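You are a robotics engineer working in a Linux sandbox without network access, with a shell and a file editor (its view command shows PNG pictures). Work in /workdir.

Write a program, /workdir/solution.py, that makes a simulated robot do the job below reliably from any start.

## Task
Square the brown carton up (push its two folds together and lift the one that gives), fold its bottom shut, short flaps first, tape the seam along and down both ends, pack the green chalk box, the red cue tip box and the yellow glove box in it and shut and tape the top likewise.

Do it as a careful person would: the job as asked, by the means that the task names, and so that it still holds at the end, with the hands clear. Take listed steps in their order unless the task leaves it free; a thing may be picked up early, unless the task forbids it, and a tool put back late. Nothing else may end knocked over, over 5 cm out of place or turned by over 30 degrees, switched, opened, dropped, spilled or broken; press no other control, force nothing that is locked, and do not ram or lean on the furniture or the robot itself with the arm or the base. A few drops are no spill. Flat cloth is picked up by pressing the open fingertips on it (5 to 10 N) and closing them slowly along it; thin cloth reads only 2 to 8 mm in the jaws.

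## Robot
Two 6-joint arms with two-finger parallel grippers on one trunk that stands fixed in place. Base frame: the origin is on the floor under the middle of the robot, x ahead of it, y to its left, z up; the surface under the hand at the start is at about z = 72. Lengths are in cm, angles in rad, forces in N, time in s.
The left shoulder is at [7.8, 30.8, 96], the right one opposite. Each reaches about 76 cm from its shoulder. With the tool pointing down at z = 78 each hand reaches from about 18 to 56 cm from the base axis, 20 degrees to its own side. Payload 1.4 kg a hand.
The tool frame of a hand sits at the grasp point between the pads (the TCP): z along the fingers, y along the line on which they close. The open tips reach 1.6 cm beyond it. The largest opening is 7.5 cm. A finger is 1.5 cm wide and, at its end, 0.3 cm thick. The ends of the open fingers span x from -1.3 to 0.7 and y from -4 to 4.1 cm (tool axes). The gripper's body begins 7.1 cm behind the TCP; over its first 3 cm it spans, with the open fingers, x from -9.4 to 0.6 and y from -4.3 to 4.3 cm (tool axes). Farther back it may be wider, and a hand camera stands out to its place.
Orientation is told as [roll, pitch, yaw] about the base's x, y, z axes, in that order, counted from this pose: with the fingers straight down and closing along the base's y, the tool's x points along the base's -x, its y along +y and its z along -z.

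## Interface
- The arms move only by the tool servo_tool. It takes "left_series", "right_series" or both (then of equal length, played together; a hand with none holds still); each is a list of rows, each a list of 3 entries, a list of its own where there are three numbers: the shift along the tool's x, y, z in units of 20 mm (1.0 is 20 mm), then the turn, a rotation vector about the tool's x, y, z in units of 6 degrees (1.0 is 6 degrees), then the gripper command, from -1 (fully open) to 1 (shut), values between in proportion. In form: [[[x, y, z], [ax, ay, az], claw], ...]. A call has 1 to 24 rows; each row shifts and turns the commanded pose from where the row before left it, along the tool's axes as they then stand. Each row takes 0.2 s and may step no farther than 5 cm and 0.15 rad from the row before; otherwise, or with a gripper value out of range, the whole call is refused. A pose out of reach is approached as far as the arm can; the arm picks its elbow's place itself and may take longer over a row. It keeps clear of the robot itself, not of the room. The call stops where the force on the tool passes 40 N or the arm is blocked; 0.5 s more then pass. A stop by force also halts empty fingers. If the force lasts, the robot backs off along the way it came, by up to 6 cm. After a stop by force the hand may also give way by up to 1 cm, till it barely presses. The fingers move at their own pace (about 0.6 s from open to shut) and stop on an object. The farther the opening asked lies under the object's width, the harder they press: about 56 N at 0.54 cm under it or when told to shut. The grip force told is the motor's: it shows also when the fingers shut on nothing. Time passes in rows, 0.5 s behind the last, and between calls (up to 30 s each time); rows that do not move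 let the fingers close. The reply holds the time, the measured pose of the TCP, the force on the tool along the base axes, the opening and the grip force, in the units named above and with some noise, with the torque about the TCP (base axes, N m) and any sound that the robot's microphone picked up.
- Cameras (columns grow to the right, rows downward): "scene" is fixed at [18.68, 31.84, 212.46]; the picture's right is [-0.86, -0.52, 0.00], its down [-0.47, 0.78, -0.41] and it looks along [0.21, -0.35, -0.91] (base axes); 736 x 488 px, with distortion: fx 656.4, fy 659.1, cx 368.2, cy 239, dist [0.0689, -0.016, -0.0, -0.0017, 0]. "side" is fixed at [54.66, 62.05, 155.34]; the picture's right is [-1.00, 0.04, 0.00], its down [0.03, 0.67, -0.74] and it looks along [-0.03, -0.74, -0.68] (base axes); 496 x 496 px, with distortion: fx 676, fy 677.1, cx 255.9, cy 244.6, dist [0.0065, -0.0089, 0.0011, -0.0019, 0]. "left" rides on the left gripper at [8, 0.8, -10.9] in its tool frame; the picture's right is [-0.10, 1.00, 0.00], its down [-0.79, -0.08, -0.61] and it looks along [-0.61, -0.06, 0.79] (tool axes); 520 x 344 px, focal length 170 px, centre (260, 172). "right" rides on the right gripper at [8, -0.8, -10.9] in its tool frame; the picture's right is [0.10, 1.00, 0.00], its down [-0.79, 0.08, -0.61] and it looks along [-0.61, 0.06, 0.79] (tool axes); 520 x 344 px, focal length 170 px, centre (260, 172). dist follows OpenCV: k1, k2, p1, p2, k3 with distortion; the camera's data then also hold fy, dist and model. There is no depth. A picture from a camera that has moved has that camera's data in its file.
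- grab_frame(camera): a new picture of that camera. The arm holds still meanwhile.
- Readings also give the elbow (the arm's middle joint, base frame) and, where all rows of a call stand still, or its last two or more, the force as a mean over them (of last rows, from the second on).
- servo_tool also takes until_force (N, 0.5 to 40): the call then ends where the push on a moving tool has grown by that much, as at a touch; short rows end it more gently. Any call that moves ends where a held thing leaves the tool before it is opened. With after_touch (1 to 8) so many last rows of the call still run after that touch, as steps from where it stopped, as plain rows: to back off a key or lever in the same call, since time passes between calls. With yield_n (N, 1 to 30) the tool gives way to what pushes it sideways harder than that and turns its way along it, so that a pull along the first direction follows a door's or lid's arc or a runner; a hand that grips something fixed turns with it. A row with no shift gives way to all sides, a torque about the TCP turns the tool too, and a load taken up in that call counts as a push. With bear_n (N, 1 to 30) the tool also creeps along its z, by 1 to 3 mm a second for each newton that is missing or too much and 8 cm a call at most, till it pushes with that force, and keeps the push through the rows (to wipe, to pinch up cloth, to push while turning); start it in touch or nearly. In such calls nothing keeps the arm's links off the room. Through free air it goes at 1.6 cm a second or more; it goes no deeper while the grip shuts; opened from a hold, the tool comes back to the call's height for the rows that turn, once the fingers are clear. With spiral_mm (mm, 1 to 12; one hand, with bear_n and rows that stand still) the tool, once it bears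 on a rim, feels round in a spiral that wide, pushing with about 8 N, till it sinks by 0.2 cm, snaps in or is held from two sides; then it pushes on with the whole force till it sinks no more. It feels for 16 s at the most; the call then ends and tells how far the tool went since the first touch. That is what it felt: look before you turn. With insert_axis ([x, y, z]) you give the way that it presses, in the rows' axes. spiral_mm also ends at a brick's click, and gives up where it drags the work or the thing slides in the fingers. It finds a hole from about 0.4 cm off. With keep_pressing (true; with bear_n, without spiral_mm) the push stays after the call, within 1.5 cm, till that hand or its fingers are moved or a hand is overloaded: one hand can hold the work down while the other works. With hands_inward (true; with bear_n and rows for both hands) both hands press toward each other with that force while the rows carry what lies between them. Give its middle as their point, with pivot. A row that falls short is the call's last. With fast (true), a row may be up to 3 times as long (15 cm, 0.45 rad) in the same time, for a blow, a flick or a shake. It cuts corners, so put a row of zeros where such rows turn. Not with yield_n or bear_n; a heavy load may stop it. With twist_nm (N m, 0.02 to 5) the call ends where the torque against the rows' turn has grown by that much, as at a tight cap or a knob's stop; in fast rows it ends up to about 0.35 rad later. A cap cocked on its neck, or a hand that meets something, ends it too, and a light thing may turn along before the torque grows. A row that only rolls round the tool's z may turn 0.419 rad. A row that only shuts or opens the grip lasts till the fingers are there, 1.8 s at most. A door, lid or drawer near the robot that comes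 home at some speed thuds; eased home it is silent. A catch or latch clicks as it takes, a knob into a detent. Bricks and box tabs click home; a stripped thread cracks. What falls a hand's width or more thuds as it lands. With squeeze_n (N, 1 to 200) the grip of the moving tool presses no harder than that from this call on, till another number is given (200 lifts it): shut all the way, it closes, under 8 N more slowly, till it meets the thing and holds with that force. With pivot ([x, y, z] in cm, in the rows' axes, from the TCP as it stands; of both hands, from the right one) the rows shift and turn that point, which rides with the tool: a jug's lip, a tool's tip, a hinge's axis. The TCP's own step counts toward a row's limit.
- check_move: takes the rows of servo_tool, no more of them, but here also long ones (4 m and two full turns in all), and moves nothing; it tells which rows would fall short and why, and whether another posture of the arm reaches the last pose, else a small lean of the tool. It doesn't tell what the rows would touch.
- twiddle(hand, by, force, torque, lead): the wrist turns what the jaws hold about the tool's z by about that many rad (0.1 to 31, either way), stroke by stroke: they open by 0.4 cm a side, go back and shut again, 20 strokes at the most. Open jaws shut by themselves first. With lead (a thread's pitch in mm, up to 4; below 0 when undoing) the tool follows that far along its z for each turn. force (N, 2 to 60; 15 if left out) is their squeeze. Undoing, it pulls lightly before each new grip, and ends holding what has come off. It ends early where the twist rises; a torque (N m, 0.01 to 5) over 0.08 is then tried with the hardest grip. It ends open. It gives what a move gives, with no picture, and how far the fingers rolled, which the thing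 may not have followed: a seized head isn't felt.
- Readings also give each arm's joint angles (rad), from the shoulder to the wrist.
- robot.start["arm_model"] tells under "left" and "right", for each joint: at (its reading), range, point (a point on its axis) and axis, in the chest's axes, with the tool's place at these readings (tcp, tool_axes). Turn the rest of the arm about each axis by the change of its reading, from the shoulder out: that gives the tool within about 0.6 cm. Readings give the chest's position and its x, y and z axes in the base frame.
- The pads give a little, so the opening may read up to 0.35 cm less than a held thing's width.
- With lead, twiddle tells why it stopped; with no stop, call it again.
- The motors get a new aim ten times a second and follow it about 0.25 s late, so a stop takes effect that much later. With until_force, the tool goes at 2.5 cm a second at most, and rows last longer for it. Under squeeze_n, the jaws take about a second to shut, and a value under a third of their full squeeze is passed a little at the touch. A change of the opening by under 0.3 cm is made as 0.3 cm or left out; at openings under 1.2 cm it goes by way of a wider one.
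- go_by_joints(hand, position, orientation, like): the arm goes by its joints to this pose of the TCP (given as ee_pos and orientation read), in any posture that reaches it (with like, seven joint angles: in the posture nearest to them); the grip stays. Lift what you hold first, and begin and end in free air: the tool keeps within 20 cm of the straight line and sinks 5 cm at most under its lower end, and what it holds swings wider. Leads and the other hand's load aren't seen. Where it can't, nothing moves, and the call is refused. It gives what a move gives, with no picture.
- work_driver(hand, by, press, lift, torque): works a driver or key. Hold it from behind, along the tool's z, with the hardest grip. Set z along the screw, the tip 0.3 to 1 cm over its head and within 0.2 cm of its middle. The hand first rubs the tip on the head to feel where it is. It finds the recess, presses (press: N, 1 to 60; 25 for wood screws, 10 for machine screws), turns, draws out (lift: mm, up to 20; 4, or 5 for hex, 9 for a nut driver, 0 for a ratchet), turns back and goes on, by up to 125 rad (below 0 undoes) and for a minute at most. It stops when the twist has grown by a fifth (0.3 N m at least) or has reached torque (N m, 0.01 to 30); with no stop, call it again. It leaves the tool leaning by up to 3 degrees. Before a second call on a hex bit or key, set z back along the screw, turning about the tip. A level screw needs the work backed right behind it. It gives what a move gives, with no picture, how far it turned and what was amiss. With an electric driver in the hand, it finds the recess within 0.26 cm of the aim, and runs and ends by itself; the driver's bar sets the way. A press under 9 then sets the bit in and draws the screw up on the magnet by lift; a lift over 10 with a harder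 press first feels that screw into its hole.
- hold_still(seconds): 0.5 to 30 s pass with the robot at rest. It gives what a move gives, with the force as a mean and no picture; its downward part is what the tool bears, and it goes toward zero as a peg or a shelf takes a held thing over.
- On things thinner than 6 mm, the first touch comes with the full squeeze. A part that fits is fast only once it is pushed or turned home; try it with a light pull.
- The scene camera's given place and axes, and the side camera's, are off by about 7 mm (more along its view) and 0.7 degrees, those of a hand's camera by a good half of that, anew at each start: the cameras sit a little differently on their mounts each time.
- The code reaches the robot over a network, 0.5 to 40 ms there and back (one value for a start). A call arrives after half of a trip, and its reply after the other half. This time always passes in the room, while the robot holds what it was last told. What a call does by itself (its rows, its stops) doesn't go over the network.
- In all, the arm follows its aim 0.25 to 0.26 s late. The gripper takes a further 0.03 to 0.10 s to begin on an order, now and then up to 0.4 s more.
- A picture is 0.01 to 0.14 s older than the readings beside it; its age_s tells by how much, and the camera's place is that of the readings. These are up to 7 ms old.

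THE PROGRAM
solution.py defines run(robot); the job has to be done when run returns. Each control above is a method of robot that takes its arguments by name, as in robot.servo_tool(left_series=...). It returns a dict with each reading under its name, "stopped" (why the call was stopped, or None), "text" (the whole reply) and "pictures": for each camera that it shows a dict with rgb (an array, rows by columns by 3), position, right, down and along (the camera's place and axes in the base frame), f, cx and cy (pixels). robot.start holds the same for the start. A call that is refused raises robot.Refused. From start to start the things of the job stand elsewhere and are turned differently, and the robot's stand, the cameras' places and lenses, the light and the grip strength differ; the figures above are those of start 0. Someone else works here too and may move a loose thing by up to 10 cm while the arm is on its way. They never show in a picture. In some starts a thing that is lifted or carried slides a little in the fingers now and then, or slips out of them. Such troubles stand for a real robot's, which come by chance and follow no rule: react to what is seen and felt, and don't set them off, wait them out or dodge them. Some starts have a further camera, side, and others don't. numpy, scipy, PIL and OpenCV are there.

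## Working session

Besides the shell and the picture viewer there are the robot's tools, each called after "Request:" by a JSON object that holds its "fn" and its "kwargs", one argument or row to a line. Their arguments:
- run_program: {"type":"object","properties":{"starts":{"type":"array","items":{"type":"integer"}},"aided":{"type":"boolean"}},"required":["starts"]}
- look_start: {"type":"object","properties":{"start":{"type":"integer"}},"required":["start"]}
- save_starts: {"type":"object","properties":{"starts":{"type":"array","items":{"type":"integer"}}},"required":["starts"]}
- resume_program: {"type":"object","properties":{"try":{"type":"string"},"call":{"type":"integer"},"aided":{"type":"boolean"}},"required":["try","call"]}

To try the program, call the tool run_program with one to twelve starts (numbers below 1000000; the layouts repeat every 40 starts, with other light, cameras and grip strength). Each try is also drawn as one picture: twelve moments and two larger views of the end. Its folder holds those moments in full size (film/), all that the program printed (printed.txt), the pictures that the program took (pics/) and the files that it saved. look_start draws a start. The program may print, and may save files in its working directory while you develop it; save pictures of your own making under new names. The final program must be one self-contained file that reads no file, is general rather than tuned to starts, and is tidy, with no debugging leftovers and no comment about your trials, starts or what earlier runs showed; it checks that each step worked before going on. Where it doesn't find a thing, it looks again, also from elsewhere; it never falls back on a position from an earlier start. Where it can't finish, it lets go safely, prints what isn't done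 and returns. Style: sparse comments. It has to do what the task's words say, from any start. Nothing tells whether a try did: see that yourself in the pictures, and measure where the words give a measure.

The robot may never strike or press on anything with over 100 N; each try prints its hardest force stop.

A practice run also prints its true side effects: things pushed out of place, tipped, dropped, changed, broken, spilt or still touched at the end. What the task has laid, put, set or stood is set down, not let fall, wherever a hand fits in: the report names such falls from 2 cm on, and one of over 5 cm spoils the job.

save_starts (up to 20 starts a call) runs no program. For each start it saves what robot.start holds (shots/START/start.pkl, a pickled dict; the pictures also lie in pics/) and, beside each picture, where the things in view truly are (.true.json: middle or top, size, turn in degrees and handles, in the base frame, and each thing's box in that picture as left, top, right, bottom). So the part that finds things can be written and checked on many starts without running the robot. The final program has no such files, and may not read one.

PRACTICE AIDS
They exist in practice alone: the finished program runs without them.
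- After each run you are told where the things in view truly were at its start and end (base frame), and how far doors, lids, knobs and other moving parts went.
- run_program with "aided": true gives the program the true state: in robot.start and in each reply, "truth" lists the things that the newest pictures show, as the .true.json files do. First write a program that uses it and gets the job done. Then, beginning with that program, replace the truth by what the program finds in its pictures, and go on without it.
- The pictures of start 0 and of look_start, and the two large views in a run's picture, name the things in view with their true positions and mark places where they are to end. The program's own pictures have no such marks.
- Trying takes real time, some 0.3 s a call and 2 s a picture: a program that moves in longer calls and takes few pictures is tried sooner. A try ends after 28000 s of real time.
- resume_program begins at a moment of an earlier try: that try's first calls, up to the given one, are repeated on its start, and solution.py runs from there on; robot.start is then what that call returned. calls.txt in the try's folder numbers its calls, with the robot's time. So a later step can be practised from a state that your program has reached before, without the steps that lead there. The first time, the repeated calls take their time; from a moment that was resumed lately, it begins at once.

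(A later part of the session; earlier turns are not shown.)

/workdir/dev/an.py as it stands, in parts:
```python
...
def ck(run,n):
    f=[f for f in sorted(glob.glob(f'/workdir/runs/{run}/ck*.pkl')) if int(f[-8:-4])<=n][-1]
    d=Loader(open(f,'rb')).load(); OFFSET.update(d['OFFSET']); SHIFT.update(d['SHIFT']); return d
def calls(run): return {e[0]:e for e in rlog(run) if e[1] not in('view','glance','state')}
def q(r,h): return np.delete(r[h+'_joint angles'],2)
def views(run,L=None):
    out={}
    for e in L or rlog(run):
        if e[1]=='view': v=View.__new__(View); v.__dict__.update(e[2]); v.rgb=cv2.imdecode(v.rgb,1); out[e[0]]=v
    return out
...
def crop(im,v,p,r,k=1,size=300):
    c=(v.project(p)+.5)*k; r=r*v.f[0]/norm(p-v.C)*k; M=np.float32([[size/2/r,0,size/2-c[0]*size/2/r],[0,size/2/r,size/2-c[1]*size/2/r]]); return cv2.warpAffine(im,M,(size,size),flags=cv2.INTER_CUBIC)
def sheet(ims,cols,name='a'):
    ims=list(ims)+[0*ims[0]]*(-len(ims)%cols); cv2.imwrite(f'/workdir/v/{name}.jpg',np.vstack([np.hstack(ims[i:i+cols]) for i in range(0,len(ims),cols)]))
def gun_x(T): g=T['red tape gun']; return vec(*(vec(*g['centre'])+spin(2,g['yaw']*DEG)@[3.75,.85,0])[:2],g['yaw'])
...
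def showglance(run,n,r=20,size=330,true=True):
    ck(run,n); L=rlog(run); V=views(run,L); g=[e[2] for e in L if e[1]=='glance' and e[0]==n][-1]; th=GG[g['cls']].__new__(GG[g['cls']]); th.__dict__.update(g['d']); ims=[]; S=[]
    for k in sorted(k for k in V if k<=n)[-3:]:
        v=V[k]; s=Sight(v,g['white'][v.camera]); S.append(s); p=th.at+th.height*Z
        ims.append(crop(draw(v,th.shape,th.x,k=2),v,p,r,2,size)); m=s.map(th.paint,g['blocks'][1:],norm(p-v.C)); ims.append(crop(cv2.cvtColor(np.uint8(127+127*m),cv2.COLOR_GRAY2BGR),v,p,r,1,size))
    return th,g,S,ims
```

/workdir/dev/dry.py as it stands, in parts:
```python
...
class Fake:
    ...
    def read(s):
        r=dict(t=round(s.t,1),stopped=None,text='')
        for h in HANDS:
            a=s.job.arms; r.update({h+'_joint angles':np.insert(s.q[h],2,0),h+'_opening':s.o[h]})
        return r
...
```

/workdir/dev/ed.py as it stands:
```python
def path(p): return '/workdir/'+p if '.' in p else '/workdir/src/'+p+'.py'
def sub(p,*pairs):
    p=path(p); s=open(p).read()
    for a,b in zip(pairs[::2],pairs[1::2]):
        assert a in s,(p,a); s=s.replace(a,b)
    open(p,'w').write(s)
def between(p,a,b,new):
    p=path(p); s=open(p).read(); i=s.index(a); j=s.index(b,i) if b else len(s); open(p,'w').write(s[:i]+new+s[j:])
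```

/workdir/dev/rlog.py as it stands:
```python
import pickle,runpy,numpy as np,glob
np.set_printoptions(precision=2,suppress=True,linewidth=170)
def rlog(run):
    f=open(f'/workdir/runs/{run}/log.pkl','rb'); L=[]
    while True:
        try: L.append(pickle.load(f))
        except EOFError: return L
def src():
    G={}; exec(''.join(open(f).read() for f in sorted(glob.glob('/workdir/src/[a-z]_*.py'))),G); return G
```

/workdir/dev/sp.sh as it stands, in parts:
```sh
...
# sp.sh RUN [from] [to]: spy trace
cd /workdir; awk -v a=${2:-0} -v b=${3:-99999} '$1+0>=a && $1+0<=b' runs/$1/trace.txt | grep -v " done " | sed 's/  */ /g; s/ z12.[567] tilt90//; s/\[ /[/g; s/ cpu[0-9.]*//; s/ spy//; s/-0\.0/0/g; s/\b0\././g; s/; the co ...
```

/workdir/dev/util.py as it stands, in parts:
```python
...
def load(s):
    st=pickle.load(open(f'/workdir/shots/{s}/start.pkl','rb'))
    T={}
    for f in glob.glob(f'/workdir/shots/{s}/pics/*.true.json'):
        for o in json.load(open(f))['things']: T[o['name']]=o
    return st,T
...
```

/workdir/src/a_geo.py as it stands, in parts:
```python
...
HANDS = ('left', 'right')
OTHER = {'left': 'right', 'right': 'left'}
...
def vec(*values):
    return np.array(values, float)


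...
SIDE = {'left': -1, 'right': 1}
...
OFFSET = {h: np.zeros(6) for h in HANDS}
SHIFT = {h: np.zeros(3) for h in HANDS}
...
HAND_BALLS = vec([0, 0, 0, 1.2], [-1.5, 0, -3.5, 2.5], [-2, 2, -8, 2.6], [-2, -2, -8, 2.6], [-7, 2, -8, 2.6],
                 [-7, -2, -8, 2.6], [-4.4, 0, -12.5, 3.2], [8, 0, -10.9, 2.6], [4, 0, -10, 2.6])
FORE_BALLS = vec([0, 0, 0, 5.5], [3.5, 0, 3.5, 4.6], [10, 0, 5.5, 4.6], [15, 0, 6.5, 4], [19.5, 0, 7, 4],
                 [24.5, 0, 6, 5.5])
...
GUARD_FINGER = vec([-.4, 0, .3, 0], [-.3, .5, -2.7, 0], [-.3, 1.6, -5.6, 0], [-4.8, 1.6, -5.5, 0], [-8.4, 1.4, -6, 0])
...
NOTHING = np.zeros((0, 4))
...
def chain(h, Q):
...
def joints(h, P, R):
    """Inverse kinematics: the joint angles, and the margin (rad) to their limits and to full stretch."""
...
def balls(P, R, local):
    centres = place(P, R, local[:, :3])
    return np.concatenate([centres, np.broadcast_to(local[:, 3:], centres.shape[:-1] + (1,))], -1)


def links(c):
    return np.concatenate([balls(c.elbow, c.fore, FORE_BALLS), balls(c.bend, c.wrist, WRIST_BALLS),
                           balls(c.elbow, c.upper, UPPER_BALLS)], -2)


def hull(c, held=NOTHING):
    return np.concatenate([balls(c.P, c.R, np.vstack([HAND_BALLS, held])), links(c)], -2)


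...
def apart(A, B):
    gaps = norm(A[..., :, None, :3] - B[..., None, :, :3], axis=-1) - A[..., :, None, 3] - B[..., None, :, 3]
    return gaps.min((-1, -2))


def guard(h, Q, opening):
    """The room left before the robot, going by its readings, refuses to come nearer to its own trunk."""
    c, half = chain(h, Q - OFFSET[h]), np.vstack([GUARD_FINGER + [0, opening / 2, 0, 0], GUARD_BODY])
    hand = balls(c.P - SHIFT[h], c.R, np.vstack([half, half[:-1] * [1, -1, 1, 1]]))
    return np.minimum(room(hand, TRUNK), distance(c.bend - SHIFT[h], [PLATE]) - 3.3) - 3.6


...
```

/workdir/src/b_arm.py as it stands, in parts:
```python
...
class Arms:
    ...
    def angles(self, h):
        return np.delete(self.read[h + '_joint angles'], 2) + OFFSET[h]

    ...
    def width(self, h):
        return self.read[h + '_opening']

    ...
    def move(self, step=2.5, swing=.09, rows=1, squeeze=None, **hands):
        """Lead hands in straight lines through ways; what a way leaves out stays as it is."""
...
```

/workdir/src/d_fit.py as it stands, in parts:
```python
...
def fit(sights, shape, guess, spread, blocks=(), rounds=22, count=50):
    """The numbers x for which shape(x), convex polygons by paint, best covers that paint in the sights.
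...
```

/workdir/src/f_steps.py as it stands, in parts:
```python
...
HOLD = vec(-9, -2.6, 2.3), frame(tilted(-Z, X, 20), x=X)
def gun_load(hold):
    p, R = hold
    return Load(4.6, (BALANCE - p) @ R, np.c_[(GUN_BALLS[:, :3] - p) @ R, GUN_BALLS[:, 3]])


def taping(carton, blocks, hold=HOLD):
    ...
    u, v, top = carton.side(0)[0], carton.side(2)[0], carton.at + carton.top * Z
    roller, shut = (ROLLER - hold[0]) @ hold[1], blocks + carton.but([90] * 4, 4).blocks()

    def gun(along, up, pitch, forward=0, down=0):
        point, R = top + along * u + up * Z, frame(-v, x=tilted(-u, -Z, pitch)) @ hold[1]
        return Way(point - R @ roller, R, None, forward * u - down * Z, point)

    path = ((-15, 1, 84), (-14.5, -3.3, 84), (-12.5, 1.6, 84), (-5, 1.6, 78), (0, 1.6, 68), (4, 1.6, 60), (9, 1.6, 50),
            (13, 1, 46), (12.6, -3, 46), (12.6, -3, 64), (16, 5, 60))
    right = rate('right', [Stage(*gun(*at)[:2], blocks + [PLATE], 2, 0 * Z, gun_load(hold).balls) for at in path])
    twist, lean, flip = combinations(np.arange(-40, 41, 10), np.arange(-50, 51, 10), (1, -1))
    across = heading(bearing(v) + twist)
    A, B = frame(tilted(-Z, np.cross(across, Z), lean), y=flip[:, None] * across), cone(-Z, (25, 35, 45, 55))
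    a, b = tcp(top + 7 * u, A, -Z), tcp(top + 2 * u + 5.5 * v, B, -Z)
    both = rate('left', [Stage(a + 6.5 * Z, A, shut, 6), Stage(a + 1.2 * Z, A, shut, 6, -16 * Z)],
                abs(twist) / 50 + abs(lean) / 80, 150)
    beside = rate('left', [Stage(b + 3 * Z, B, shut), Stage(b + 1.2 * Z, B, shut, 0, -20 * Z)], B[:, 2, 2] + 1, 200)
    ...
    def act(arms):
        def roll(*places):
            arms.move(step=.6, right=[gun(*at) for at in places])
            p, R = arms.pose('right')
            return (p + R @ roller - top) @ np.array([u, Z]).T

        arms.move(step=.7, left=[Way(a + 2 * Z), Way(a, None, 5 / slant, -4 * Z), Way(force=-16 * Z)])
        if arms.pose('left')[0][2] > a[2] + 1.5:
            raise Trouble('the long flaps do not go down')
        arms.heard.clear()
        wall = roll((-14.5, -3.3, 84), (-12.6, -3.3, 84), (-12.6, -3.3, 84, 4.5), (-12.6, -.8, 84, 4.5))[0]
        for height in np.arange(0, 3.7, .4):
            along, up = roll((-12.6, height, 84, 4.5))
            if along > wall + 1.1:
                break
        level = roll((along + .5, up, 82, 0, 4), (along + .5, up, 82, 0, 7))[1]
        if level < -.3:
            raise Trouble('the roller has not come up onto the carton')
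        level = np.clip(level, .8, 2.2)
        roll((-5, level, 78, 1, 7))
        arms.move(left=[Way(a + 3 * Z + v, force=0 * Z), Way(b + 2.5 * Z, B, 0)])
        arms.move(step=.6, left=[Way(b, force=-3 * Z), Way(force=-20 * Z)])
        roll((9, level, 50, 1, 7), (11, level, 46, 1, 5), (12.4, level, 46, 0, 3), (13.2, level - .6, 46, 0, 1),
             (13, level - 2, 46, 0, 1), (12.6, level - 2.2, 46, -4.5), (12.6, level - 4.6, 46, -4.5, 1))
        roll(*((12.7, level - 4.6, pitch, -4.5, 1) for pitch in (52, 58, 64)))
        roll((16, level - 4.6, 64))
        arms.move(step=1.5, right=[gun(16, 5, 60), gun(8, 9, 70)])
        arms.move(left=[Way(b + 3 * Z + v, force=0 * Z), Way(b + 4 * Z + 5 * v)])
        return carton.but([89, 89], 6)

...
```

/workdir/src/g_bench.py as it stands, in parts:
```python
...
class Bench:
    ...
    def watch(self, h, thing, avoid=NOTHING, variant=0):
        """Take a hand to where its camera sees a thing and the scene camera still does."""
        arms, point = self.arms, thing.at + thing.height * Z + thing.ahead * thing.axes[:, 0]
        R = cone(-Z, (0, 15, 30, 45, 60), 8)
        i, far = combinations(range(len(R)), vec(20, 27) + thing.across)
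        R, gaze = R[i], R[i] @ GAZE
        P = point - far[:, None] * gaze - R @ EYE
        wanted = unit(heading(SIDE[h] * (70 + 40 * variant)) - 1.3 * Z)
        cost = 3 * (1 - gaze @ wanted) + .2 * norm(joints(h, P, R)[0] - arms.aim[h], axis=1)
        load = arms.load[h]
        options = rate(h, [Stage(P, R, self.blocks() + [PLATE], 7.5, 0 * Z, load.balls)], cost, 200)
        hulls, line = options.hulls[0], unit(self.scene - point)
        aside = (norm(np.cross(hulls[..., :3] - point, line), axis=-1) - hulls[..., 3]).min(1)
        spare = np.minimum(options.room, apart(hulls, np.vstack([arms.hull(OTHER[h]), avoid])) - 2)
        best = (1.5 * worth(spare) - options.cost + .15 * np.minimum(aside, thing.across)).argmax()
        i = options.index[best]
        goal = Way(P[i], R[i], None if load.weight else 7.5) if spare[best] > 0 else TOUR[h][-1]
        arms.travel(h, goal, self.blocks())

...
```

```bash
cd /workdir && sed 's/  */ /g; s/ cpu[0-9.]*//' runs/090_start11/trace.txt | cut -c1-190
```

```text
 315 594 STEP 4 taping its bottom
 320 601 see tape gun off0.6 [15.4 -40.5 -45.6] err [-0.4 0.4 -0.6] z2.9 tilt0 f0.51/1.4
 320 601 plan nudging right room0.6
 324 605 see tape gun None [15.4 -40.5 -45.6] err [-0.4 0.4 -0.6] z2.9 tilt0 f0.35/0.7
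 329 609 see tape gun off4.2 [15.7 -40.2 -56.9] err [-0.2 0.7 -11.9] z2.9 tilt0 f0.48/1.2 f0.48/1.2
 329 609 plan nudging right room0.9
 333 616 see tape gun None [15.7 -40.2 -56.9] err [-0.2 0.7 -11.9] z2.9 tilt0 f0.26/0.7
 338 620 see tape gun off0.4 [15.7 -40.2 -55.7] err [-0.2 0.7 -10.7] z2.9 tilt0 f0.52/1.2
 338 620 plan nudging right room0.9
 339 624 ACT nudging
 344 635 done nudging
 349 641 see tape gun off6.4 [36.4 -44.2 -52.2] err [-0.2 0.3 0.8] z2.9 tilt0 f0.63/2.4 f0.63/2.4
 349 641 plan nudging right room3.0
 354 651 see tape gun off0.8 [36.7 -44.1 -50.3] err [0.1 0.4 2.7] z2.9 tilt0 f0.78/1.8
 354 651 plan nudging right room3.0
 355 653 ACT nudging
 359 661 done nudging
 364 666 see tape gun off5.0 [36.8 -46.7 -65.0] err [0.2 0.3 1.0] z2.9 tilt0 f0.55/2.4 f0.55/2.4
 364 666 plan nudging right room3.0
 369 679 see tape gun off0.4 [36.5 -46.7 -65.5] err [-0.1 0.3 0.5] z2.9 tilt0 f0.71/1.5
 369 679 ACT nudging
 373 687 done nudging
 378 691 see tape gun off0.4 [36.5 -40.9 -65.0] err [-0.1 0.7 1.0] z2.9 tilt0 f0.59/2.3
 378 691 plan taking right room3.0
 380 698 ! [('right hand out of reach, approached as far as the arm can', 'row 16 (row 16: the arm would meet the other arm; short by 0.3 cm and 0.0 rad)')]
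 381 699 ! [('right hand out of reach, approached as far as the arm can', 'row 1 (row 1: the arm would meet the other arm; short by 1.2 cm and 0.0 rad)')]
 384 699 see tape gun off0.7 [36.7 -41.3 -63.5] err [0.1 0.3 2.5] z2.9 tilt0 f0.82/1.4
 384 699 plan taking right room2.4
 387 702 ! [('right hand out of reach, approached as far as the arm can', 'row 1 (row 1: the arm would meet the other arm; short by 0.7 cm and 0.017 rad)')]
 388 703 ! [('right hand out of reach, approached as far as the arm can', 'row 1 (row 1: the arm would meet the other arm; short by 0.8 cm and 0.017 rad)')]
 388 703 ACT taking
 389 704 ! [('right hand out of reach, approached as far as the arm can', 'row 1 (row 1: the arm would meet the other arm; short by 1.7 cm and 0.017 rad)')]
 389 704 TROUBLE right hand out of reach, approached as far as the arm can: row 1 (row 1: the arm would meet the other arm; short by 1.7 cm and 0.017 rad) @ play:437 < play:2276 < move:464 <
 390 704 ! [('left hand out of reach, approached as far as the arm can', 'row 1 (row 1: the arm would meet the other arm; short by 0.8 cm and 0.017 rad)')]
 391 705 ! [('left hand out of reach, approached as far as the arm can', 'row 1 (row 1: the arm would meet the other arm; short by 1.5 cm and 0.035 rad)')]
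 392 706 ! [('left hand out of reach, approached as far as the arm can', 'row 1 (row 1: the arm would meet the other arm; short by 0.8 cm and 0.017 rad)')]
 393 707 ! [('left hand out of reach, approached as far as the arm can', 'row 1 (row 1: the arm would meet the other arm; short by 2.1 cm and 0.017 rad)')]
 403 719 see tape gun off0.5 [36.6 -41.3 -65.0] err [-0.0 0.3 1.0] z2.9 tilt0 f0.60/2.3
 403 719 plan taking right room2.8
 406 726 ! [('right hand out of reach, approached as far as the arm can', 'row 17 (row 17: the arm would meet the other arm; short by 0.8 cm and 0.0 rad)')]
 407 727 ! [('right hand out of reach, approached as far as the arm can', 'row 1 (row 1: the arm would meet the other arm; short by 1.2 cm and 0.0 rad)')]
 410 727 see tape gun off0.5 [36.7 -41.3 -63.7] err [0.1 0.3 2.3] z2.9 tilt0 f0.80/1.3
 410 727 ACT taking
 411 728 ! [('right hand out of reach, approached as far as the arm can', 'row 1 (row 1: the arm would meet the other arm; short by 1.9 cm and 0.0 rad)')]
 411 728 TROUBLE right hand out of reach, approached as far as the arm can: row 1 (row 1: the arm would meet the other arm; short by 1.9 cm and 0.0 rad) @ play:437 < play:2276 < move:464 < a
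 423 744 see tape gun off0.6 [36.6 -41.3 -65.4] err [-0.0 0.3 0.6] z2.9 tilt0 f0.59/2.2
 423 744 plan taking right room2.9
 427 749 see tape gun off0.6 [36.9 -41.3 -64.4] err [0.3 0.3 1.6] z2.9 tilt0 f0.82/1.4
 427 749 plan taking right room2.7
 428 750 ACT taking
 432 757 done taking
 432 757 plan taping left right room-0.0
 438 766 see carton off2.2 [47.2 -3.1 143.3 -2.9 92.0 92.0 50.2 47.9] err [0.2 0.4 0.3 -0.7 0.6 3.3 1.5 -3.9] z12.6 tilt90 f0.83/1.0
 438 766 plan taping left right room0.0
 443 769 see carton off0.3 [47.4 -2.9 143.5 -2.3 92.0 92.0 50.2 48.7] err [0.4 0.5 0.5 -0.1 0.6 3.3 1.5 -3.1] z12.6 tilt90 f0.85/0.9
 443 769 ACT taping
 445 778 ! [('heard', 'rip')]
 446 779 ! [('heard', 'rip')]
 449 781 ! [('heard', 'rip')]
 451 782 ! [('heard', 'rip')]
 452 786 ! [('heard', 'rip')]
 453 787 ! [('heard', 'rip')]
 456 801 ! [('heard', 'rip, rip, rip')]
 457 806 ! [('heard', 'rip, rip, rip')]
 458 809 ! [('heard', 'rip')]
 459 812 ! [('heard', 'rip, snap')]
 461 815 ! [('right hand out of reach, approached as far as the arm can', 'row 3 (row 3: the arm would meet the other arm; short by 0.7 cm and 0.0 rad)')]
 462 816 ! [('right hand out of reach, approached as far as the arm can', 'row 1 (row 1: the arm would meet the other arm; short by 0.7 cm and 0.035 rad)')]
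 463 816 ! [('right hand out of reach, approached as far as the arm can', 'row 1 (row 1: the arm would meet the other arm; short by 1.5 cm and 0.035 rad)')]
 463 816 TROUBLE right hand out of reach, approached as far as the arm can: row 1 (row 1: the arm would meet the other arm; short by 1.5 cm and 0.035 rad) @ play:437 < play:2276 < play:435 <
 464 817 ! [('right hand out of reach, approached as far as the arm can', 'row 1 (row 1: the arm would meet the other arm; short by 0.6 cm and 0.035 rad)')]
 475 833 see carton off0.4 [47.5 -2.7 143.9 -2.6 92.0 92.1 92.4 84.0] err [0.4 0.4 -0.1 0.1 0.6 2.1 2.1 -6.3] z12.6 tilt90 f0.86/2.2
 481 844 STEP 5 turning it over
 481 844 plan turning_over left right room3.0
 486 852 see carton off0.7 [47.0 -2.6 143.0 -6.5 92.0 92.1 84.1 83.6] err [-0.1 0.5 -1.0 -3.8 0.6 2.1 -6.2 -6.7] z12.6 tilt90 f0.95/1.8
 486 852 plan turning_over left right room3.0
 488 857 ACT turning_over
 499 878 done turning_over
 504 885 see carton off0.8 [48.1 -2.6 143.7 2.6 0.0 0.0 0.0 -0.0] err [0.0 0.5 0.7 -0.3 0.0 -1.1 -1.3 -2.1] z5.2 tilt90 f0.97/2.9
 504 885 END
```

```bash
cd /workdir && sed -n 1,60p dev/an.py | cut -c1-210; ls runs/090_start11/film runs/090_start11/pics | tr '\n' ' ' | cut -c1-600
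```

```text
import sys,os,pickle,glob,re; sys.path.insert(0,'/workdir/dev')
os.environ['OMP_NUM_THREADS']=os.environ['OPENBLAS_NUM_THREADS']='1'
from rlog import src,rlog
import numpy as np
GG=src(); globals().update(GG)
np.set_printoptions(precision=2,suppress=True,linewidth=190)
class Loader(pickle.Unpickler):
    def persistent_load(s,k): return None if k=='robot' else GG[k]
def ck(run,n):
    f=[f for f in sorted(glob.glob(f'/workdir/runs/{run}/ck*.pkl')) if int(f[-8:-4])<=n][-1]
    d=Loader(open(f,'rb')).load(); OFFSET.update(d['OFFSET']); SHIFT.update(d['SHIFT']); return d
def calls(run): return {e[0]:e for e in rlog(run) if e[1] not in('view','glance','state')}
def q(r,h): return np.delete(r[h+'_joint angles'],2)
def views(run,L=None):
    out={}
    for e in L or rlog(run):
        if e[1]=='view': v=View.__new__(View); v.__dict__.update(e[2]); v.rgb=cv2.imdecode(v.rgb,1); out[e[0]]=v
    return out
def moves(run,a,b,hands=HANDS,frame_=None):
    """tip positions after calls a..b in a frame (origin, axes)"""
    ck(run,a); C=calls(run); o,A=frame_ or (0*Z,np.eye(3))
    for n in range(a,b+1):
        if n in C and 'left_joint angles' in C[n][3]:
            r=C[n][3]; s=''
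            for h in hands: c=chain(h,q(r,h)+OFFSET[h]); s+=' %s tip%s F%s w%.1f'%(h[0],(c.P+c.R@TIP-o)@A,np.round(vec(*r[h+'_force'])@A),r[h+'_opening'])
            print(n,'%.0f'%r['t'],s)
    for h in hands: print(h,'z',c.R[:,2]@A if h==hands[-1] else chain(h,q(r,h)+OFFSET[h]).R[:,2]@A,'x',chain(h,q(r,h)+OFFSET[h]).R[:,0]@A)
def glances(run): return {e[0]:e[2] for e in rlog(run) if e[1]=='glance'}
def flatframe(run,n):
    f=glances(run)[n]['T']['brown carton']; return vec(*f['centre'][:2],72),spin(2,f['yaw']*DEG)
def survey(run):
    """bench and sights of the tour"""
    d=ck(run,max(n for n in [int(f[-8:-4]) for f in glob.glob(f'/workdir/runs/{run}/ck*.pkl')] if n<60)); b=d['job'].bench; V=list(views(run).values())[:23]
    for v in V: v.C,v.A=v.told; OFFSET0={h:OFFSET[h].copy() for h in HANDS}
    S={h:SHIFT[h].copy() for h in HANDS}
    for v in V:
        if v.camera in HANDS:
            h=v.camera; at,axes=b.eyes.mount[h]; C,A=v.told; v.told=C,A
        v.C,v.A=b.eyes.locate(v,b.eyes.fix[v.camera])
    return d,b,[Sight(v,b.white[v.camera]) for v in V]
def draw(v,shape,x,col=(0,255,0),im=None,k=1):
    im=cv2.resize(v.rgb[...,::-1],None,fx=k,fy=k,interpolation=cv2.INTER_CUBIC) if im is None else im
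    for paint,pol in shape(vec(*x)[None]).items(): cv2.polylines(im,np.int32((v.project(pol[0])+.5)*k*16-8),True,col,1,cv2.LINE_AA,4)
    return im
def crop(im,v,p,r,k=1,size=300):
    c=(v.project(p)+.5)*k; r=r*v.f[0]/norm(p-v.C)*k; M=np.float32([[size/2/r,0,size/2-c[0]*size/2/r],[0,size/2/r,size/2-c[1]*size/2/r]]); return cv2.warpAffine(im,M,(size,size),flags=cv2.INTER_CUBIC)
def sheet(ims,cols,name='a'):
    ims=list(ims)+[0*ims[0]]*(-len(ims)%cols); cv2.imwrite(f'/workdir/v/{name}.jpg',np.vstack([np.hstack(ims[i:i+cols]) for i in range(0,len(ims),cols)]))
def gun_x(T): g=T['red tape gun']; return vec(*(vec(*g['centre'])+spin(2,g['yaw']*DEG)@[3.75,.85,0])[:2],g['yaw'])
def acts(run,name):
    out=[]
    for l in open(f'/workdir/runs/{run}/trace.txt'):
        if ' ACT '+name in l: out.append([int(l.split()[0])])
        elif out and len(out[-1])==1 and (' done ' in l or 'TROUBLE' in l): out[-1]+=[int(l.split()[0]),l.strip()[11:50]]
    return out
def why(h,stages,cost=0,top=1):
    """per-stage margins of the best candidate"""
    o=RATE(h,stages,cost,top); n=max(len(s.P) if s.P.ndim>1 else 1 for s in stages); i=o.index[0]; out=[]
    for s in stages:
        P,R=np.broadcast_to(s.P,(n,3))[i],np.broadcast_to(s.R,(n,3,3))[i]; Q,m=joints(h,P,R); c=chain(h,Q); L=Q+spring(h,c,s.force)
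runs/090_start11/film: 00_0s.png 01_57s.png 02_116s.png 03_192s.png 04_309s.png 05_441s.png 06_605s.png 07_651s.png 08_699s.png 09_749s.png 10_809s.png 11_885s.png  runs/090_start11/pics: 357_scene.json 357_scene.png 360_left.json 360_left.png 361_right.json 361_right.png 362_scene.json 362_scene.png 364_left.json 364_left.png 365_right.json 365_right.png 366_scene.json 366_scene.png 369_left.json 369_left.png 370_right.json 370_right.png 371_scene.json 371_scene.png 373_left.json 373_left.png 374_right.json 374_right.png 375_scene.json 375_scene.png 378_left.json 378_left.png 379_right.json 3
```

View /workdir/runs/090_start11/film.png

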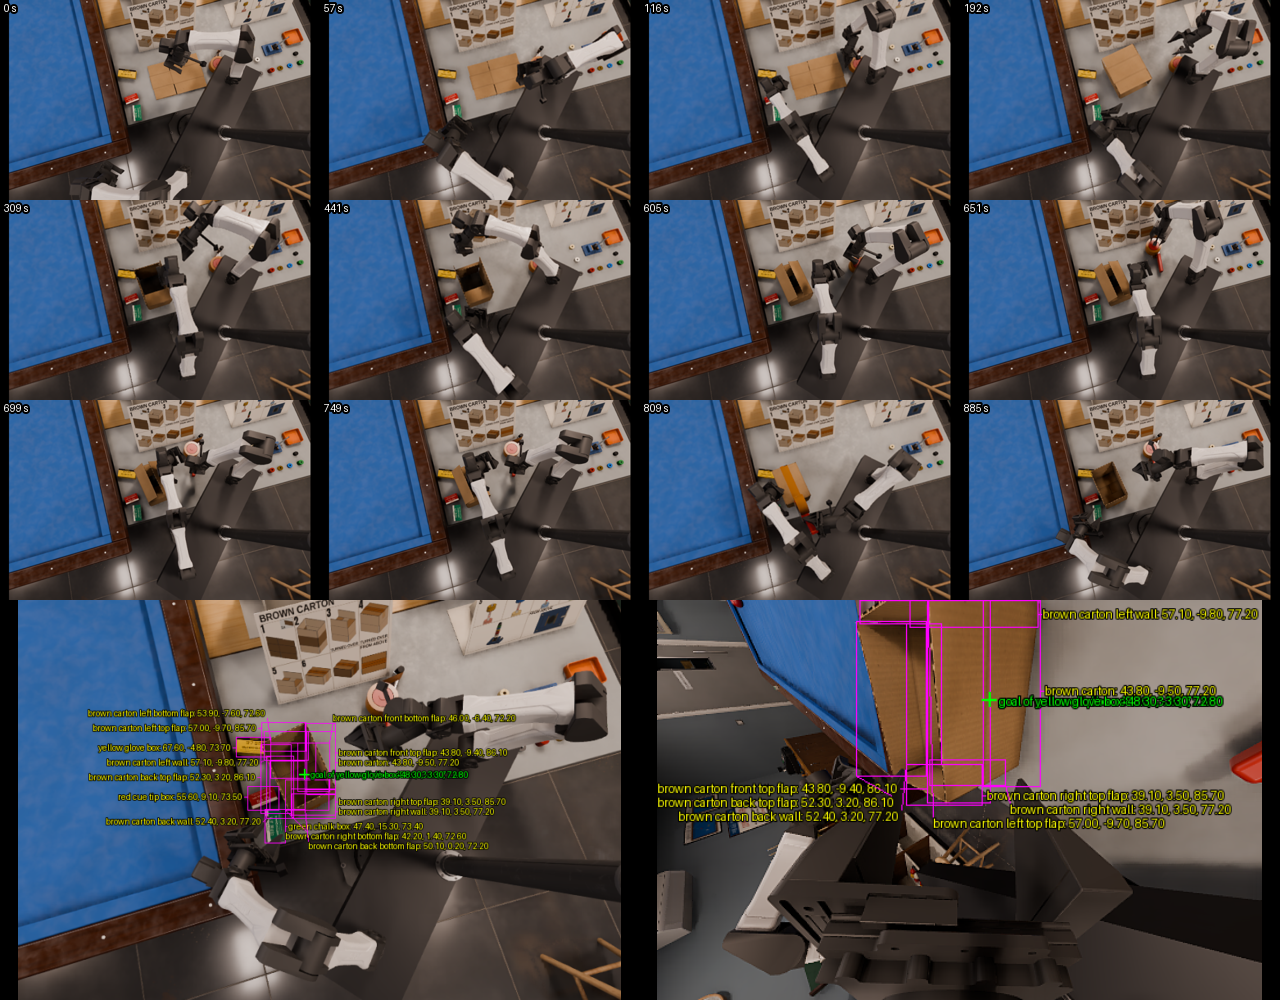

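```bash
cd /workdir && cat > /tmp/t.py <<'E'
from an import *
run='090_start11'; ck(run,481); V=views(run); ims=[]
for n in (473,474,475,502,503,504):
    v=V[n]; ims.append(crop(v.rgb[...,::-1].copy(),v,vec(47.5,-2.7,72+(12 if n<500 else 6)),20,1,400))
sheet(ims,3)
names=['h%d'%i for i in range(9)]+['f%d'%i for i in range(6)]+['w%d'%i for i in range(3)]+['u0','u1']
for run in sorted(os.listdir('/workdir/runs')):
    if not os.path.exists(f'/workdir/runs/{run}/trace.txt') or 'meet the other arm' not in open(f'/workdir/runs/{run}/trace.txt').read(): continue
    try: ck(run,9999)
    except Exception: continue
    last=-9
    for n,e in calls(run).items():
        r=e[3]; k=[v for a,v in r.items() if 'out of reach' in a and 'other arm' in v]
        if k and n>last+4:
            last=n; out=[]
            for off in (0,1):
                H=[hull(chain(h,q(r,h)+off*OFFSET[h])._replace()) for h in HANDS]
                if not off: H=[np.c_[B[:,:3]-SHIFT[h],B[:,3]] for h,B in zip(HANDS,H)]
                g=norm(H[0][:,None,:3]-H[1][None,:,:3],axis=-1)-H[0][:,None,3]-H[1][None,:,3]; i,j=np.unravel_index(g.argmin(),g.shape); out.append('%.1f %s-%s'%(g.min(),names[i],names[j]))
            print(run,n,out,'w',r['left_opening'],r['right_opening'],k[0][-28:])
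E
dev/py /tmp/t.py
```

```text
081_start3 196 ['3.4 h5-f2', '3.3 h5-f2'] w 7.49 0.0 ort by 1.8 cm and 0.035 rad)
081_start3 201 ['3.0 h4-f4', '3.0 h4-f4'] w 7.49 7.49 hort by 3.8 cm and 0.07 rad)
081_start3 256 ['2.7 h4-f3', '2.7 h4-f3'] w 7.49 2.48 short by 0.7 cm and 0.0 rad)
090_start11 380 ['2.0 h3-w1', '3.3 h3-w1'] w 7.49 4.49 short by 0.3 cm and 0.0 rad)
090_start11 387 ['2.0 h3-w1', '3.4 h3-w1'] w 7.49 4.49 ort by 0.7 cm and 0.017 rad)
090_start11 392 ['2.6 h3-w1', '4.1 h3-w1'] w 7.49 4.49 ort by 0.8 cm and 0.017 rad)
090_start11 406 ['2.1 h3-w1', '3.4 h3-w1'] w 7.49 4.49 short by 0.8 cm and 0.0 rad)
090_start11 411 ['2.0 h3-w1', '3.4 h3-w1'] w 7.49 4.49 short by 1.9 cm and 0.0 rad)
090_start11 461 ['5.4 f0-h4', '5.8 f0-h4'] w 0.0 2.18 short by 0.7 cm and 0.0 rad)
```

View /workdir/v/a.jpg

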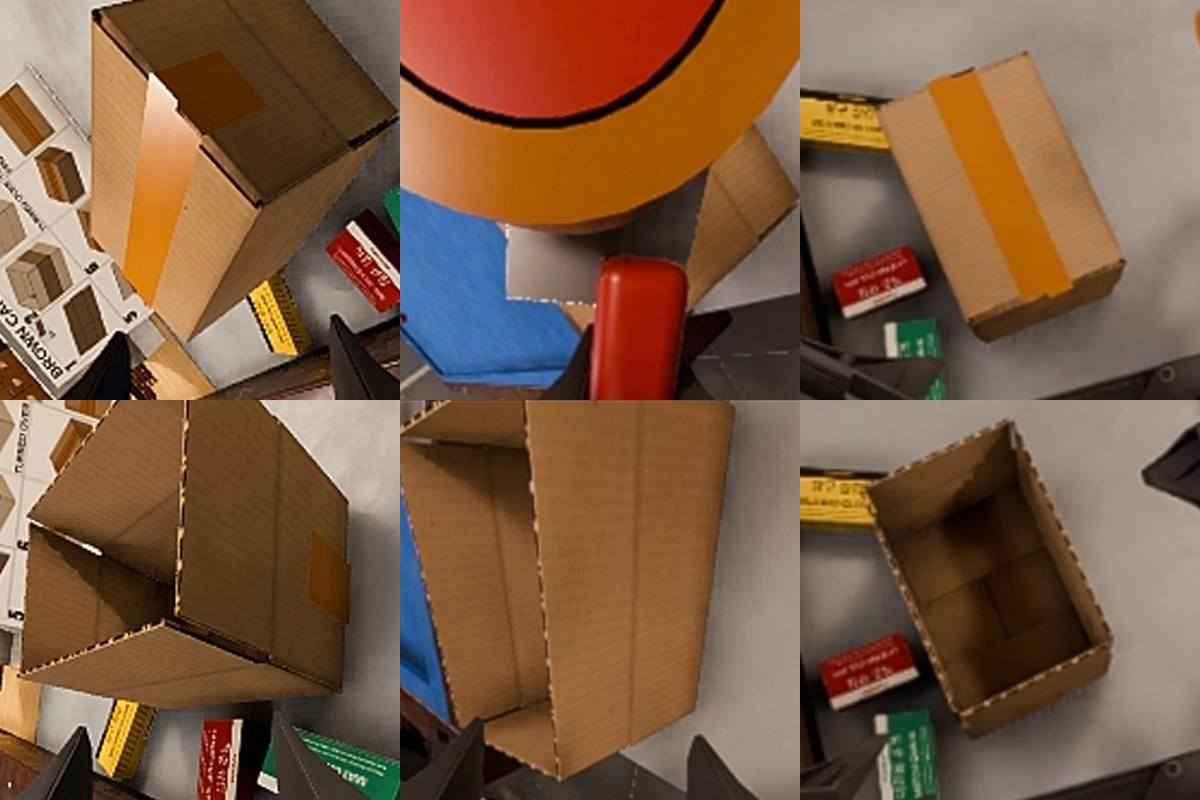

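```bash
cd /workdir && grep -n "hull(" src/*.py | cut -c1-170; cat > /tmp/t.py <<'E'
from an import *
names=['h%d'%i for i in range(9)]
def H2(h,r,held=NOTHING,off=0):
    c=chain(h,q(r,h)+off*OFFSET[h]); c=chain(h,q(r,h)); half=GUARD_FINGER+[0,r[h+'_opening']/2,0,1]
    B=np.vstack([balls(c.P,c.R,np.vstack([HAND_BALLS,half,half*[1,-1,1,1],held])),links(c)]); B[:,:3]-=SHIFT[h]
    return B,names+['F%d'%i for i in range(10)]+['G%d'%i for i in range(len(held))]+['f%d'%i for i in range(6)]+['w%d'%i for i in range(3)]+['u0','u1']
for run,ns in (('081_start3',(196,201,256)),('090_start11',(380,392,411,455,456,457,458,459,460,461,462,463,464))):
    ck(run,9999); C=calls(run)
    for n in ns:
        r=C[n][3]; (A,a),(B,b)=H2('left',r),H2('right',r,gun_load(HOLD).balls if n>440 else NOTHING)
        g=norm(A[:,None,:3]-B[None,:,:3],axis=-1)-A[:,None,3]-B[None,:,3]; o=np.argsort(g.ravel())[:3]
        print(run,n,[('%.1f'%g.ravel()[k],a[k//len(b)],b[k%len(b)]) for k in o], np.round(r['left_elbow']),np.round(A[a.index('f0')]))
E
dev/py /tmp/t.py
```

```text
src/a_geo.py:225:def hull(c, held=NOTHING):
src/a_geo.py:310:    return Options(index, spare, cost[index], [hull(chain(h, Q[index]), s.held) for s, Q in zip(stages, led)])
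src/b_arm.py:37:    def hull(self, h):
src/b_arm.py:38:        return hull(chain(h, self.angles(h)), self.load[h].balls)
src/b_arm.py:154:        spare = np.min([10 * margin, guard(h, Q, self.width(h)), apart(hull(chain(h, Q)), self.hull(OTHER[h]))], 0)
src/b_arm.py:207:                             apart(hull(c, held), other) - .5], -1)
src/b_arm.py:251:            route, lack = self.route(h, limited(h, goal), blocks, self.hull(OTHER[h]),
src/d_fit.py:19:                      else [body + [0, 0, 0, .6], hull(c)])
src/g_bench.py:121:        spare = np.minimum(options.room, apart(hulls, np.vstack([arms.hull(OTHER[h]), avoid])) - 2)
src/h_job.py:47:        hulls = {h: hull(chain(h, joints(h, way.p, way.R)[0]), arms.load[h].balls) for h, way in plan.ready.items()}
src/h_job.py:48:        hands.sort(key=lambda h: -apart(hulls[h], arms.hull(OTHER[h])))
src/h_job.py:50:        if apart(sweep, arms.hull(OTHER[first])) < 3:
081_start3 196 [('3.1', 'F0', 'f5'), ('3.2', 'F0', 'f4'), ('3.4', 'F4', 'f3')] [ -0.  46. 114.] [ -0.  46. 114.   6.]
081_start3 201 [('0.9', 'F4', 'f5'), ('1.2', 'F4', 'f4'), ('2.2', 'F3', 'f5')] [  2.  45. 115.] [  2.  45. 115.   6.]
081_start3 256 [('0.8', 'F4', 'f4'), ('1.1', 'F4', 'f5'), ('2.1', 'F3', 'f5')] [  3.  44. 117.] [  3.  44. 117.   6.]
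090_start11 380 [('-0.3', 'F7', 'w1'), ('1.7', 'F6', 'w1'), ('2.0', 'h3', 'w1')] [ 24.  10. 104.] [ 24.   9. 104.   6.]
090_start11 392 [('0.9', 'F7', 'w1'), ('2.4', 'F5', 'F7'), ('2.6', 'h3', 'w1')] [ 24.   9. 103.] [ 24.   9. 103.   6.]
090_start11 411 [('-0.0', 'F7', 'w1'), ('2.0', 'h3', 'w1'), ('2.2', 'F6', 'w1')] [ 24.   9. 103.] [ 24.   9. 103.   6.]
090_start11 455 [('4.0', 'F0', 'G0'), ('4.0', 'F5', 'G0'), ('4.2', 'h0', 'G0')] [ 23.  23. 117.] [ 23.  23. 117.   6.]
090_start11 456 [('0.3', 'h0', 'G0'), ('0.7', 'h1', 'G1'), ('0.7', 'F0', 'G0')] [ 23.  23. 117.] [ 23.  23. 117.   6.]
090_start11 457 [('1.5', 'h7', 'G1'), ('2.2', 'f0', 'G2'), ('2.5', 'h7', 'G4')] [ 23.  23. 117.] [ 23.  23. 117.   6.]
090_start11 458 [('1.6', 'h7', 'G9'), ('1.6', 'h7', 'G4'), ('2.0', 'h7', 'G1')] [ 23.  23. 117.] [ 23.  23. 117.   6.]
090_start11 459 [('1.3', 'h7', 'G9'), ('1.9', 'h7', 'G1'), ('2.1', 'h7', 'G8')] [ 23.  23. 117.] [ 23.  23. 117.   6.]
090_start11 460 [('1.4', 'h7', 'G4'), ('1.6', 'h7', 'G1'), ('1.8', 'h7', 'G9')] [ 23.  23. 117.] [ 23.  23. 117.   6.]
090_start11 461 [('0.5', 'h7', 'G1'), ('2.2', 'h7', 'G4'), ('2.6', 'h7', 'G9')] [ 23.  23. 117.] [ 23.  23. 117.   6.]
090_start11 462 [('0.6', 'h7', 'G1'), ('2.2', 'h7', 'G4'), ('2.6', 'h7', 'G9')] [ 23.  23. 117.] [ 23.  23. 117.   6.]
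090_start11 463 [('0.5', 'h7', 'G1'), ('2.2', 'h7', 'G4'), ('2.6', 'h7', 'G9')] [ 23.  23. 117.] [ 23.  23. 117.   6.]
090_start11 464 [('0.6', 'h7', 'G1'), ('2.2', 'h7', 'G4'), ('2.6', 'h7', 'G9')] [ 23.  23. 117.] [ 23.  23. 117.   6.]
```

```bash
cd /workdir && dev/py - <<'E'
from ed import *
sub('a_geo','''def hull(c, held=NOTHING):
    return np.concatenate([balls(c.P, c.R, np.vstack([HAND_BALLS, held])), links(c)], -2)
''','''def hull(c, opening=0, held=NOTHING):
    jaw = JAW_BALLS + [0, opening / 2, 0, 0]
    return np.concatenate([balls(c.P, c.R, np.vstack([HAND_BALLS, jaw, jaw * [1, -1, 1, 1], held])), links(c)], -2)
''','hull(chain(h, Q[index]), s.held)','hull(chain(h, Q[index]), s.opening, s.held)',
'FORE_BALLS = ','JAW_BALLS = vec([-.4, 0, .3, 1], [-.3, 1.6, -5.6, 1], [-8.4, 1.4, -6, 1.2])\nFORE_BALLS = ')
sub('b_arm','hull(chain(h, self.angles(h)), self.load[h].balls)','hull(chain(h, self.angles(h)), self.width(h), self.load[h].balls)',
'''        spare = np.min([10 * margin, guard(h, Q, self.width(h)), apart(hull(chain(h, Q)), self.hull(OTHER[h]))], 0)''',
'''        body = hull(chain(h, Q), self.width(h), self.load[h].balls)
        spare = np.min([10 * margin, guard(h, Q, self.width(h)), apart(body, self.hull(OTHER[h])) - .5], 0)''',
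'apart(hull(c, held), other) - .5]','apart(hull(c, opening, held), other) - 1.2]')
sub('h_job','arms.load[h].balls) for h, way in plan.ready.items()}','way.opening or 0, arms.load[h].balls) for h, way in plan.ready.items()}','arms.hull(OTHER[first])) < 3:','arms.hull(OTHER[first])) < 4.5:')
sub('g_bench','avoid])) - 2)','avoid])) - 3.5)','vec(20, 27) + thing.across','vec(20, 27, 36) + thing.across',
'''        cost = 3 * (1 - gaze @ wanted) + .2 * norm(joints(h, P, R)[0] - arms.aim[h], axis=1)
''','''        cost = (3 * (1 - gaze @ wanted) + .2 * norm(joints(h, P, R)[0] - arms.aim[h], axis=1)
                + (far - thing.across > 30) / 2 + np.maximum(-SIDE[h] * -P[:, 1], 0) / 12)
''','np.maximum(-SIDE[h] * -P[:, 1], 0)','np.maximum(SIDE[h] * P[:, 1], 0)')
sub('f_steps','(12.6, -3, 64), (16, 5, 60))','(12.6, -3, 64), (15.5, -3, 64))','''        roll((16, level - 4.6, 64))
        arms.move(step=1.5, right=[gun(16, 5, 60), gun(8, 9, 70)])
''','''        roll((15.5, level - 4.6, 64))
''')
E
sed -n 60,90p dev/an.py | cut -c1-200; cat src/d_fit.py | sed -n 1,125p
```

```text
        P,R=np.broadcast_to(s.P,(n,3))[i],np.broadcast_to(s.R,(n,3,3))[i]; Q,m=joints(h,P,R); c=chain(h,Q); L=Q+spring(h,c,s.force)
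        r=dict(lim=10*m,guard=guard(h,Q,s.opening),link=room(links(c),s.blocks),skin=3*room(skin(c,s.opening,s.held),s.blocks),led=min(10*slack(h,L),guard(h,L,s.opening))+.5); k=min(r,key=r.get)
        if k=='lim': k+=str(np.minimum(Q-OFFSET[h]-LOW,HIGH-Q+OFFSET[h]).argmin()+1 if slack(h,Q)<=m+1e-9 else 'R')
        if k in('skin','link'): k+='#%d'%np.argmin([room(skin(c,s.opening,s.held) if k=='skin' else links(c),[b]) for b in s.blocks])
        out.append('%s%.1f'%(k+':',min(r.values())))
    print('  ',h,'room%.1f cost%.1f'%(o.room[0],o.cost[0]),*out)
RATE=rate
def explain(f,G=None):
    G=G or GG; old=G['rate']
    def r(h,stages,cost=0,keep=60): why(h,stages,cost); return old(h,stages,cost,keep)
    G['rate']=r
    try: p=f(); print('  plan room %.1f'%p.room); return p
    finally: G['rate']=old
def showglance(run,n,r=20,size=330,true=True):
    ck(run,n); L=rlog(run); V=views(run,L); g=[e[2] for e in L if e[1]=='glance' and e[0]==n][-1]; th=GG[g['cls']].__new__(GG[g['cls']]); th.__dict__.update(g['d']); ims=[]; S=[]
    for k in sorted(k for k in V if k<=n)[-3:]:
        v=V[k]; s=Sight(v,g['white'][v.camera]); S.append(s); p=th.at+th.height*Z
        ims.append(crop(draw(v,th.shape,th.x,k=2),v,p,r,2,size)); m=s.map(th.paint,g['blocks'][1:],norm(p-v.C)); ims.append(crop(cv2.cvtColor(np.uint8(127+127*m),cv2.COLOR_GRAY2BGR),v,p,r,1,size))
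    return th,g,S,ims

# ---------------------------------------------------------------- finding things

# Hue (degrees), its tolerance and half the usual saturation.
PAINTS = {'brown': (44.5, 10.5, .19), 'yellow': (22, 12, .2), 'red': (85, 11, .25), 'green': (-63, 22, .14),
          'tape': (40, 12, .5)}
GRID = np.stack(np.meshgrid(np.arange(-5., 95), np.arange(-75., 55), [TABLE], indexing='ij'), -1)[:, :, 0]


class Sight:
    """What the pixels of a view speak for: from -1 (against) to 1 (for), and 0 where something is in the way."""

    def __init__(self, view, white):
        self.view, self.maps, hulls = view, {}, []
        for h, (angles, width, held) in view.arms.items():
            c = chain(h, angles + OFFSET[h])
            body = skin(c, width, held)
            hulls += ([body[norm(body[:, :3] - view.C, axis=1) > 6] + [0, 0, 0, .25], links(c)] if h == view.camera
                      else [body + [0, 0, 0, .6], hull(c)])
        hulls, blocks = np.vstack(hulls), [grown(b, .4) for b in TRUNK]
        rows, columns = view.rgb.shape[:2]
        pixels = np.stack(np.meshgrid(np.arange(1.5, columns, 4), np.arange(1.5, rows, 4)), -1)
        self.rays = (view.rays(pixels.reshape(-1, 2)) @ view.A.T).reshape(*pixels.shape[:2], 3)
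        away = hulls[:, :3] - view.C
        far = norm(away, axis=1)
        wide = np.sqrt(np.maximum(1 - ((hulls[:, 3] + .015 * far) / far) ** 2, 0))
        self.hidden = (self.rays @ unit(away[wide > 0]).T > wide[wide > 0]).any(-1) | (self.depth(blocks) < np.inf)
        r, g, b = np.moveaxis(cv2.GaussianBlur(view.rgb.astype(np.float32), (0, 0), .6) / np.float32(unit(white) * 3 ** .5), -1, 0)
        self.level = (r + g + b) / 3
        self.hue, self.strength = np.arctan2(r - g, g - b) / DEG, np.hypot(r - g, g - b) / (self.level + 10)
        middle = self.depth([block(vec(36, -5, TABLE), 18 * X, 28 * Y, .1 * Z)]) < np.inf
        plain = self.level[self.shown(self.hidden | ~middle) & (self.strength < .08)]
        self.level /= np.percentile(plain, 75) if len(plain) > 200 else white.mean()

    def depth(self, blocks):
        found = np.full(self.rays.shape[:2], np.inf)
        for b in blocks:
            dual = np.linalg.inv(b[1:])
            start, pace = (self.view.C - b[0]) @ dual, self.rays @ dual + 1e-9
            enter, leave = ((-np.sign(pace) - start) / pace).max(-1), ((np.sign(pace) - start) / pace).min(-1)
            found = np.where(np.maximum(enter, 0) < leave, np.minimum(found, enter), found)
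        return found

    def shown(self, hidden):
        return cv2.resize(np.float32(hidden), self.level.shape[::-1]) < .3

    def shows(self, point, radius):
        """How well the surroundings of a point are seen."""
        spots = np.int32(self.view.project(point + radius * heading(np.arange(0, 360, 30))) // 4)
        within = ((spots >= 0) & (spots < self.hidden.shape[::-1])).all(1)
        free = ~self.hidden[spots[within, 1], spots[within, 0]]
        return free.sum() * self.view.f[0] / (norm(point - self.view.C) + 20) * (self.view.A[:, 2] @ (point - self.view.C) > 0)

    def likeness(self, paint):
        if paint == 'table':
            return np.minimum(2 - self.strength / .07, (self.level - .52) / .1)
        if paint == 'dark':
            return (.5 - self.level) / .12
        if paint == 'roll':
            return np.max([self.likeness('tape'), self.likeness('red'), np.minimum(self.likeness('brown'), 0)], 0)
        hue, tolerance, half = PAINTS[paint]
        value = np.minimum(2 * self.strength / half - 2, (tolerance - abs(self.hue - hue)) / 3)
        label = np.minimum(np.maximum(self.level - 1.1, .4 - self.level) / .1 - 1, 0)
        return np.where(self.strength < .2, np.maximum(value, label), value) if paint in BOXES else value

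    def map(self, paint, blocks=(), far=1e3):
        """Blocks nearer than `far` hide what is sought; those behind it may look like it, and so count less."""
        if paint not in self.maps:
            self.maps[paint] = np.clip(self.likeness(paint), -1, 1).astype(np.float32)
        depth = self.depth(blocks)
        votes = self.maps[paint] * self.shown(self.hidden | (depth < far))
        return np.where(self.shown(depth < np.inf), votes, np.minimum(votes, .3 * votes))


def heat(sights, paint, height, blocks=()):
    """The mean vote of the sights over the table's grid, at a height above it."""
    total, count = 0, .5
    for sight in sights:
        where = np.float32(sight.view.project(GRID + height * Z))
        vote = cv2.remap(sight.map(paint, blocks), where, None, cv2.INTER_LINEAR)
        total, count = total + vote, count + (vote != 0)
    return np.float32(total / count)


def peak(votes, size):
    return GRID[np.unravel_index(cv2.blur(votes, (size, size)).argmax(), votes.shape)]


Fit = namedtuple('Fit', 'x fill seen score')


def fit(sights, shape, guess, spread, blocks=(), rounds=22, count=50):
    """The numbers x for which shape(x), convex polygons by paint, best covers that paint in the sights.

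    Also gives the balance of the votes inside the outline, and in how many views' worth it is seen."""
    rng, guess, spread = np.random.default_rng(0), vec(*guess), vec(*spread)
    first = shape(guess[None])
    middle, layers = np.mean([polygons[0].mean((0, 1)) for polygons in first.values()], 0), []
    for sight in sights:
        far = norm(middle - sight.view.C)
        if (middle - sight.view.C) @ sight.view.A[:, 2] > .4 * far:
            layers += [(sight.view, paint, sight.map(paint, blocks, far), far / sight.view.f[0]) for paint in first]

    def cover(corners, votes):
        low = np.clip(corners.min((0, 1)) // 16, 0, votes.shape[::-1])
        part = votes[low[1]:max(corners[..., 1].max() // 16 + 2, 0), low[0]:max(corners[..., 0].max() // 16 + 2, 0)]
        mask = np.zeros(part.shape, np.uint8)
        for polygon in np.int32(corners - 16 * low) if part.size else ():
            cv2.fillConvexPoly(mask, polygon, 1, cv2.LINE_8, 4)
        return part[mask.view(bool)]

    mean, cov = guess, np.diag(spread ** 2)
    for k in range(rounds):
        tries = mean + rng.normal(size=(count * (3 if k < 2 else 1), len(mean))) @ np.linalg.cholesky(cov).T
        drawn, score = shape(tries), -.3 * (((tries - guess) / spread) ** 2).sum(1)
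        for view, paint, votes, scale in layers:
            score += [cover(corners, votes).sum() * scale * .2 for corners in np.int32(16 * view.project(drawn[paint]))]
        best = tries[np.argsort(-score)[:count // 5]]
        step, mean = best - mean, best.mean(0)
        cov = .45 * cov + .55 * (.3 * step.T @ step / len(best) + .7 * np.cov(best.T)) + 1e-6 * np.diag(spread ** 2)
    drawn, total, shown, seen = shape(mean[None]), 0, 1e-6, 0
    for view, paint, votes, scale in layers:
        corners = view.project(drawn[paint][0])
        inside = cover(np.int32(16 * corners), votes)
        total, shown = total + np.sign(inside).sum() * scale, shown + np.count_nonzero(inside) * scale
```

```bash
cd /workdir && cat > /tmp/t.py <<'E'
from an import *
run='090_start11'; ims=[]
for n in (320,329):
    th,g,S,im=showglance(run,n,22,260); ims+=im; x=gun_x(g['T'])
    for yaw in (-57,-51,-45,-39):
        f=fit(S,th.shape,[*x[:2],yaw],[1,1,.01],g['blocks'][1:]); print(n,f.x,'%.2f %.1f %.1f'%f[1:])
sheet(ims,6)
E
dev/py /tmp/t.py
```

```text
320 [ 15.43 -40.51 -57.  ] 0.52 1.4 103.4
320 [ 15.37 -40.49 -51.  ] 0.52 1.3 102.9
320 [ 15.4  -40.44 -45.  ] 0.51 1.4 104.0
320 [ 15.33 -40.5  -39.  ] 0.44 1.6 90.5
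329 [ 15.7  -40.16 -57.  ] 0.48 1.2 88.0
329 [ 15.64 -40.21 -51.  ] 0.47 1.2 85.8
329 [ 15.5  -40.07 -45.  ] 0.45 1.4 84.0
329 [ 15.45 -40.09 -39.  ] 0.39 1.6 71.3
```

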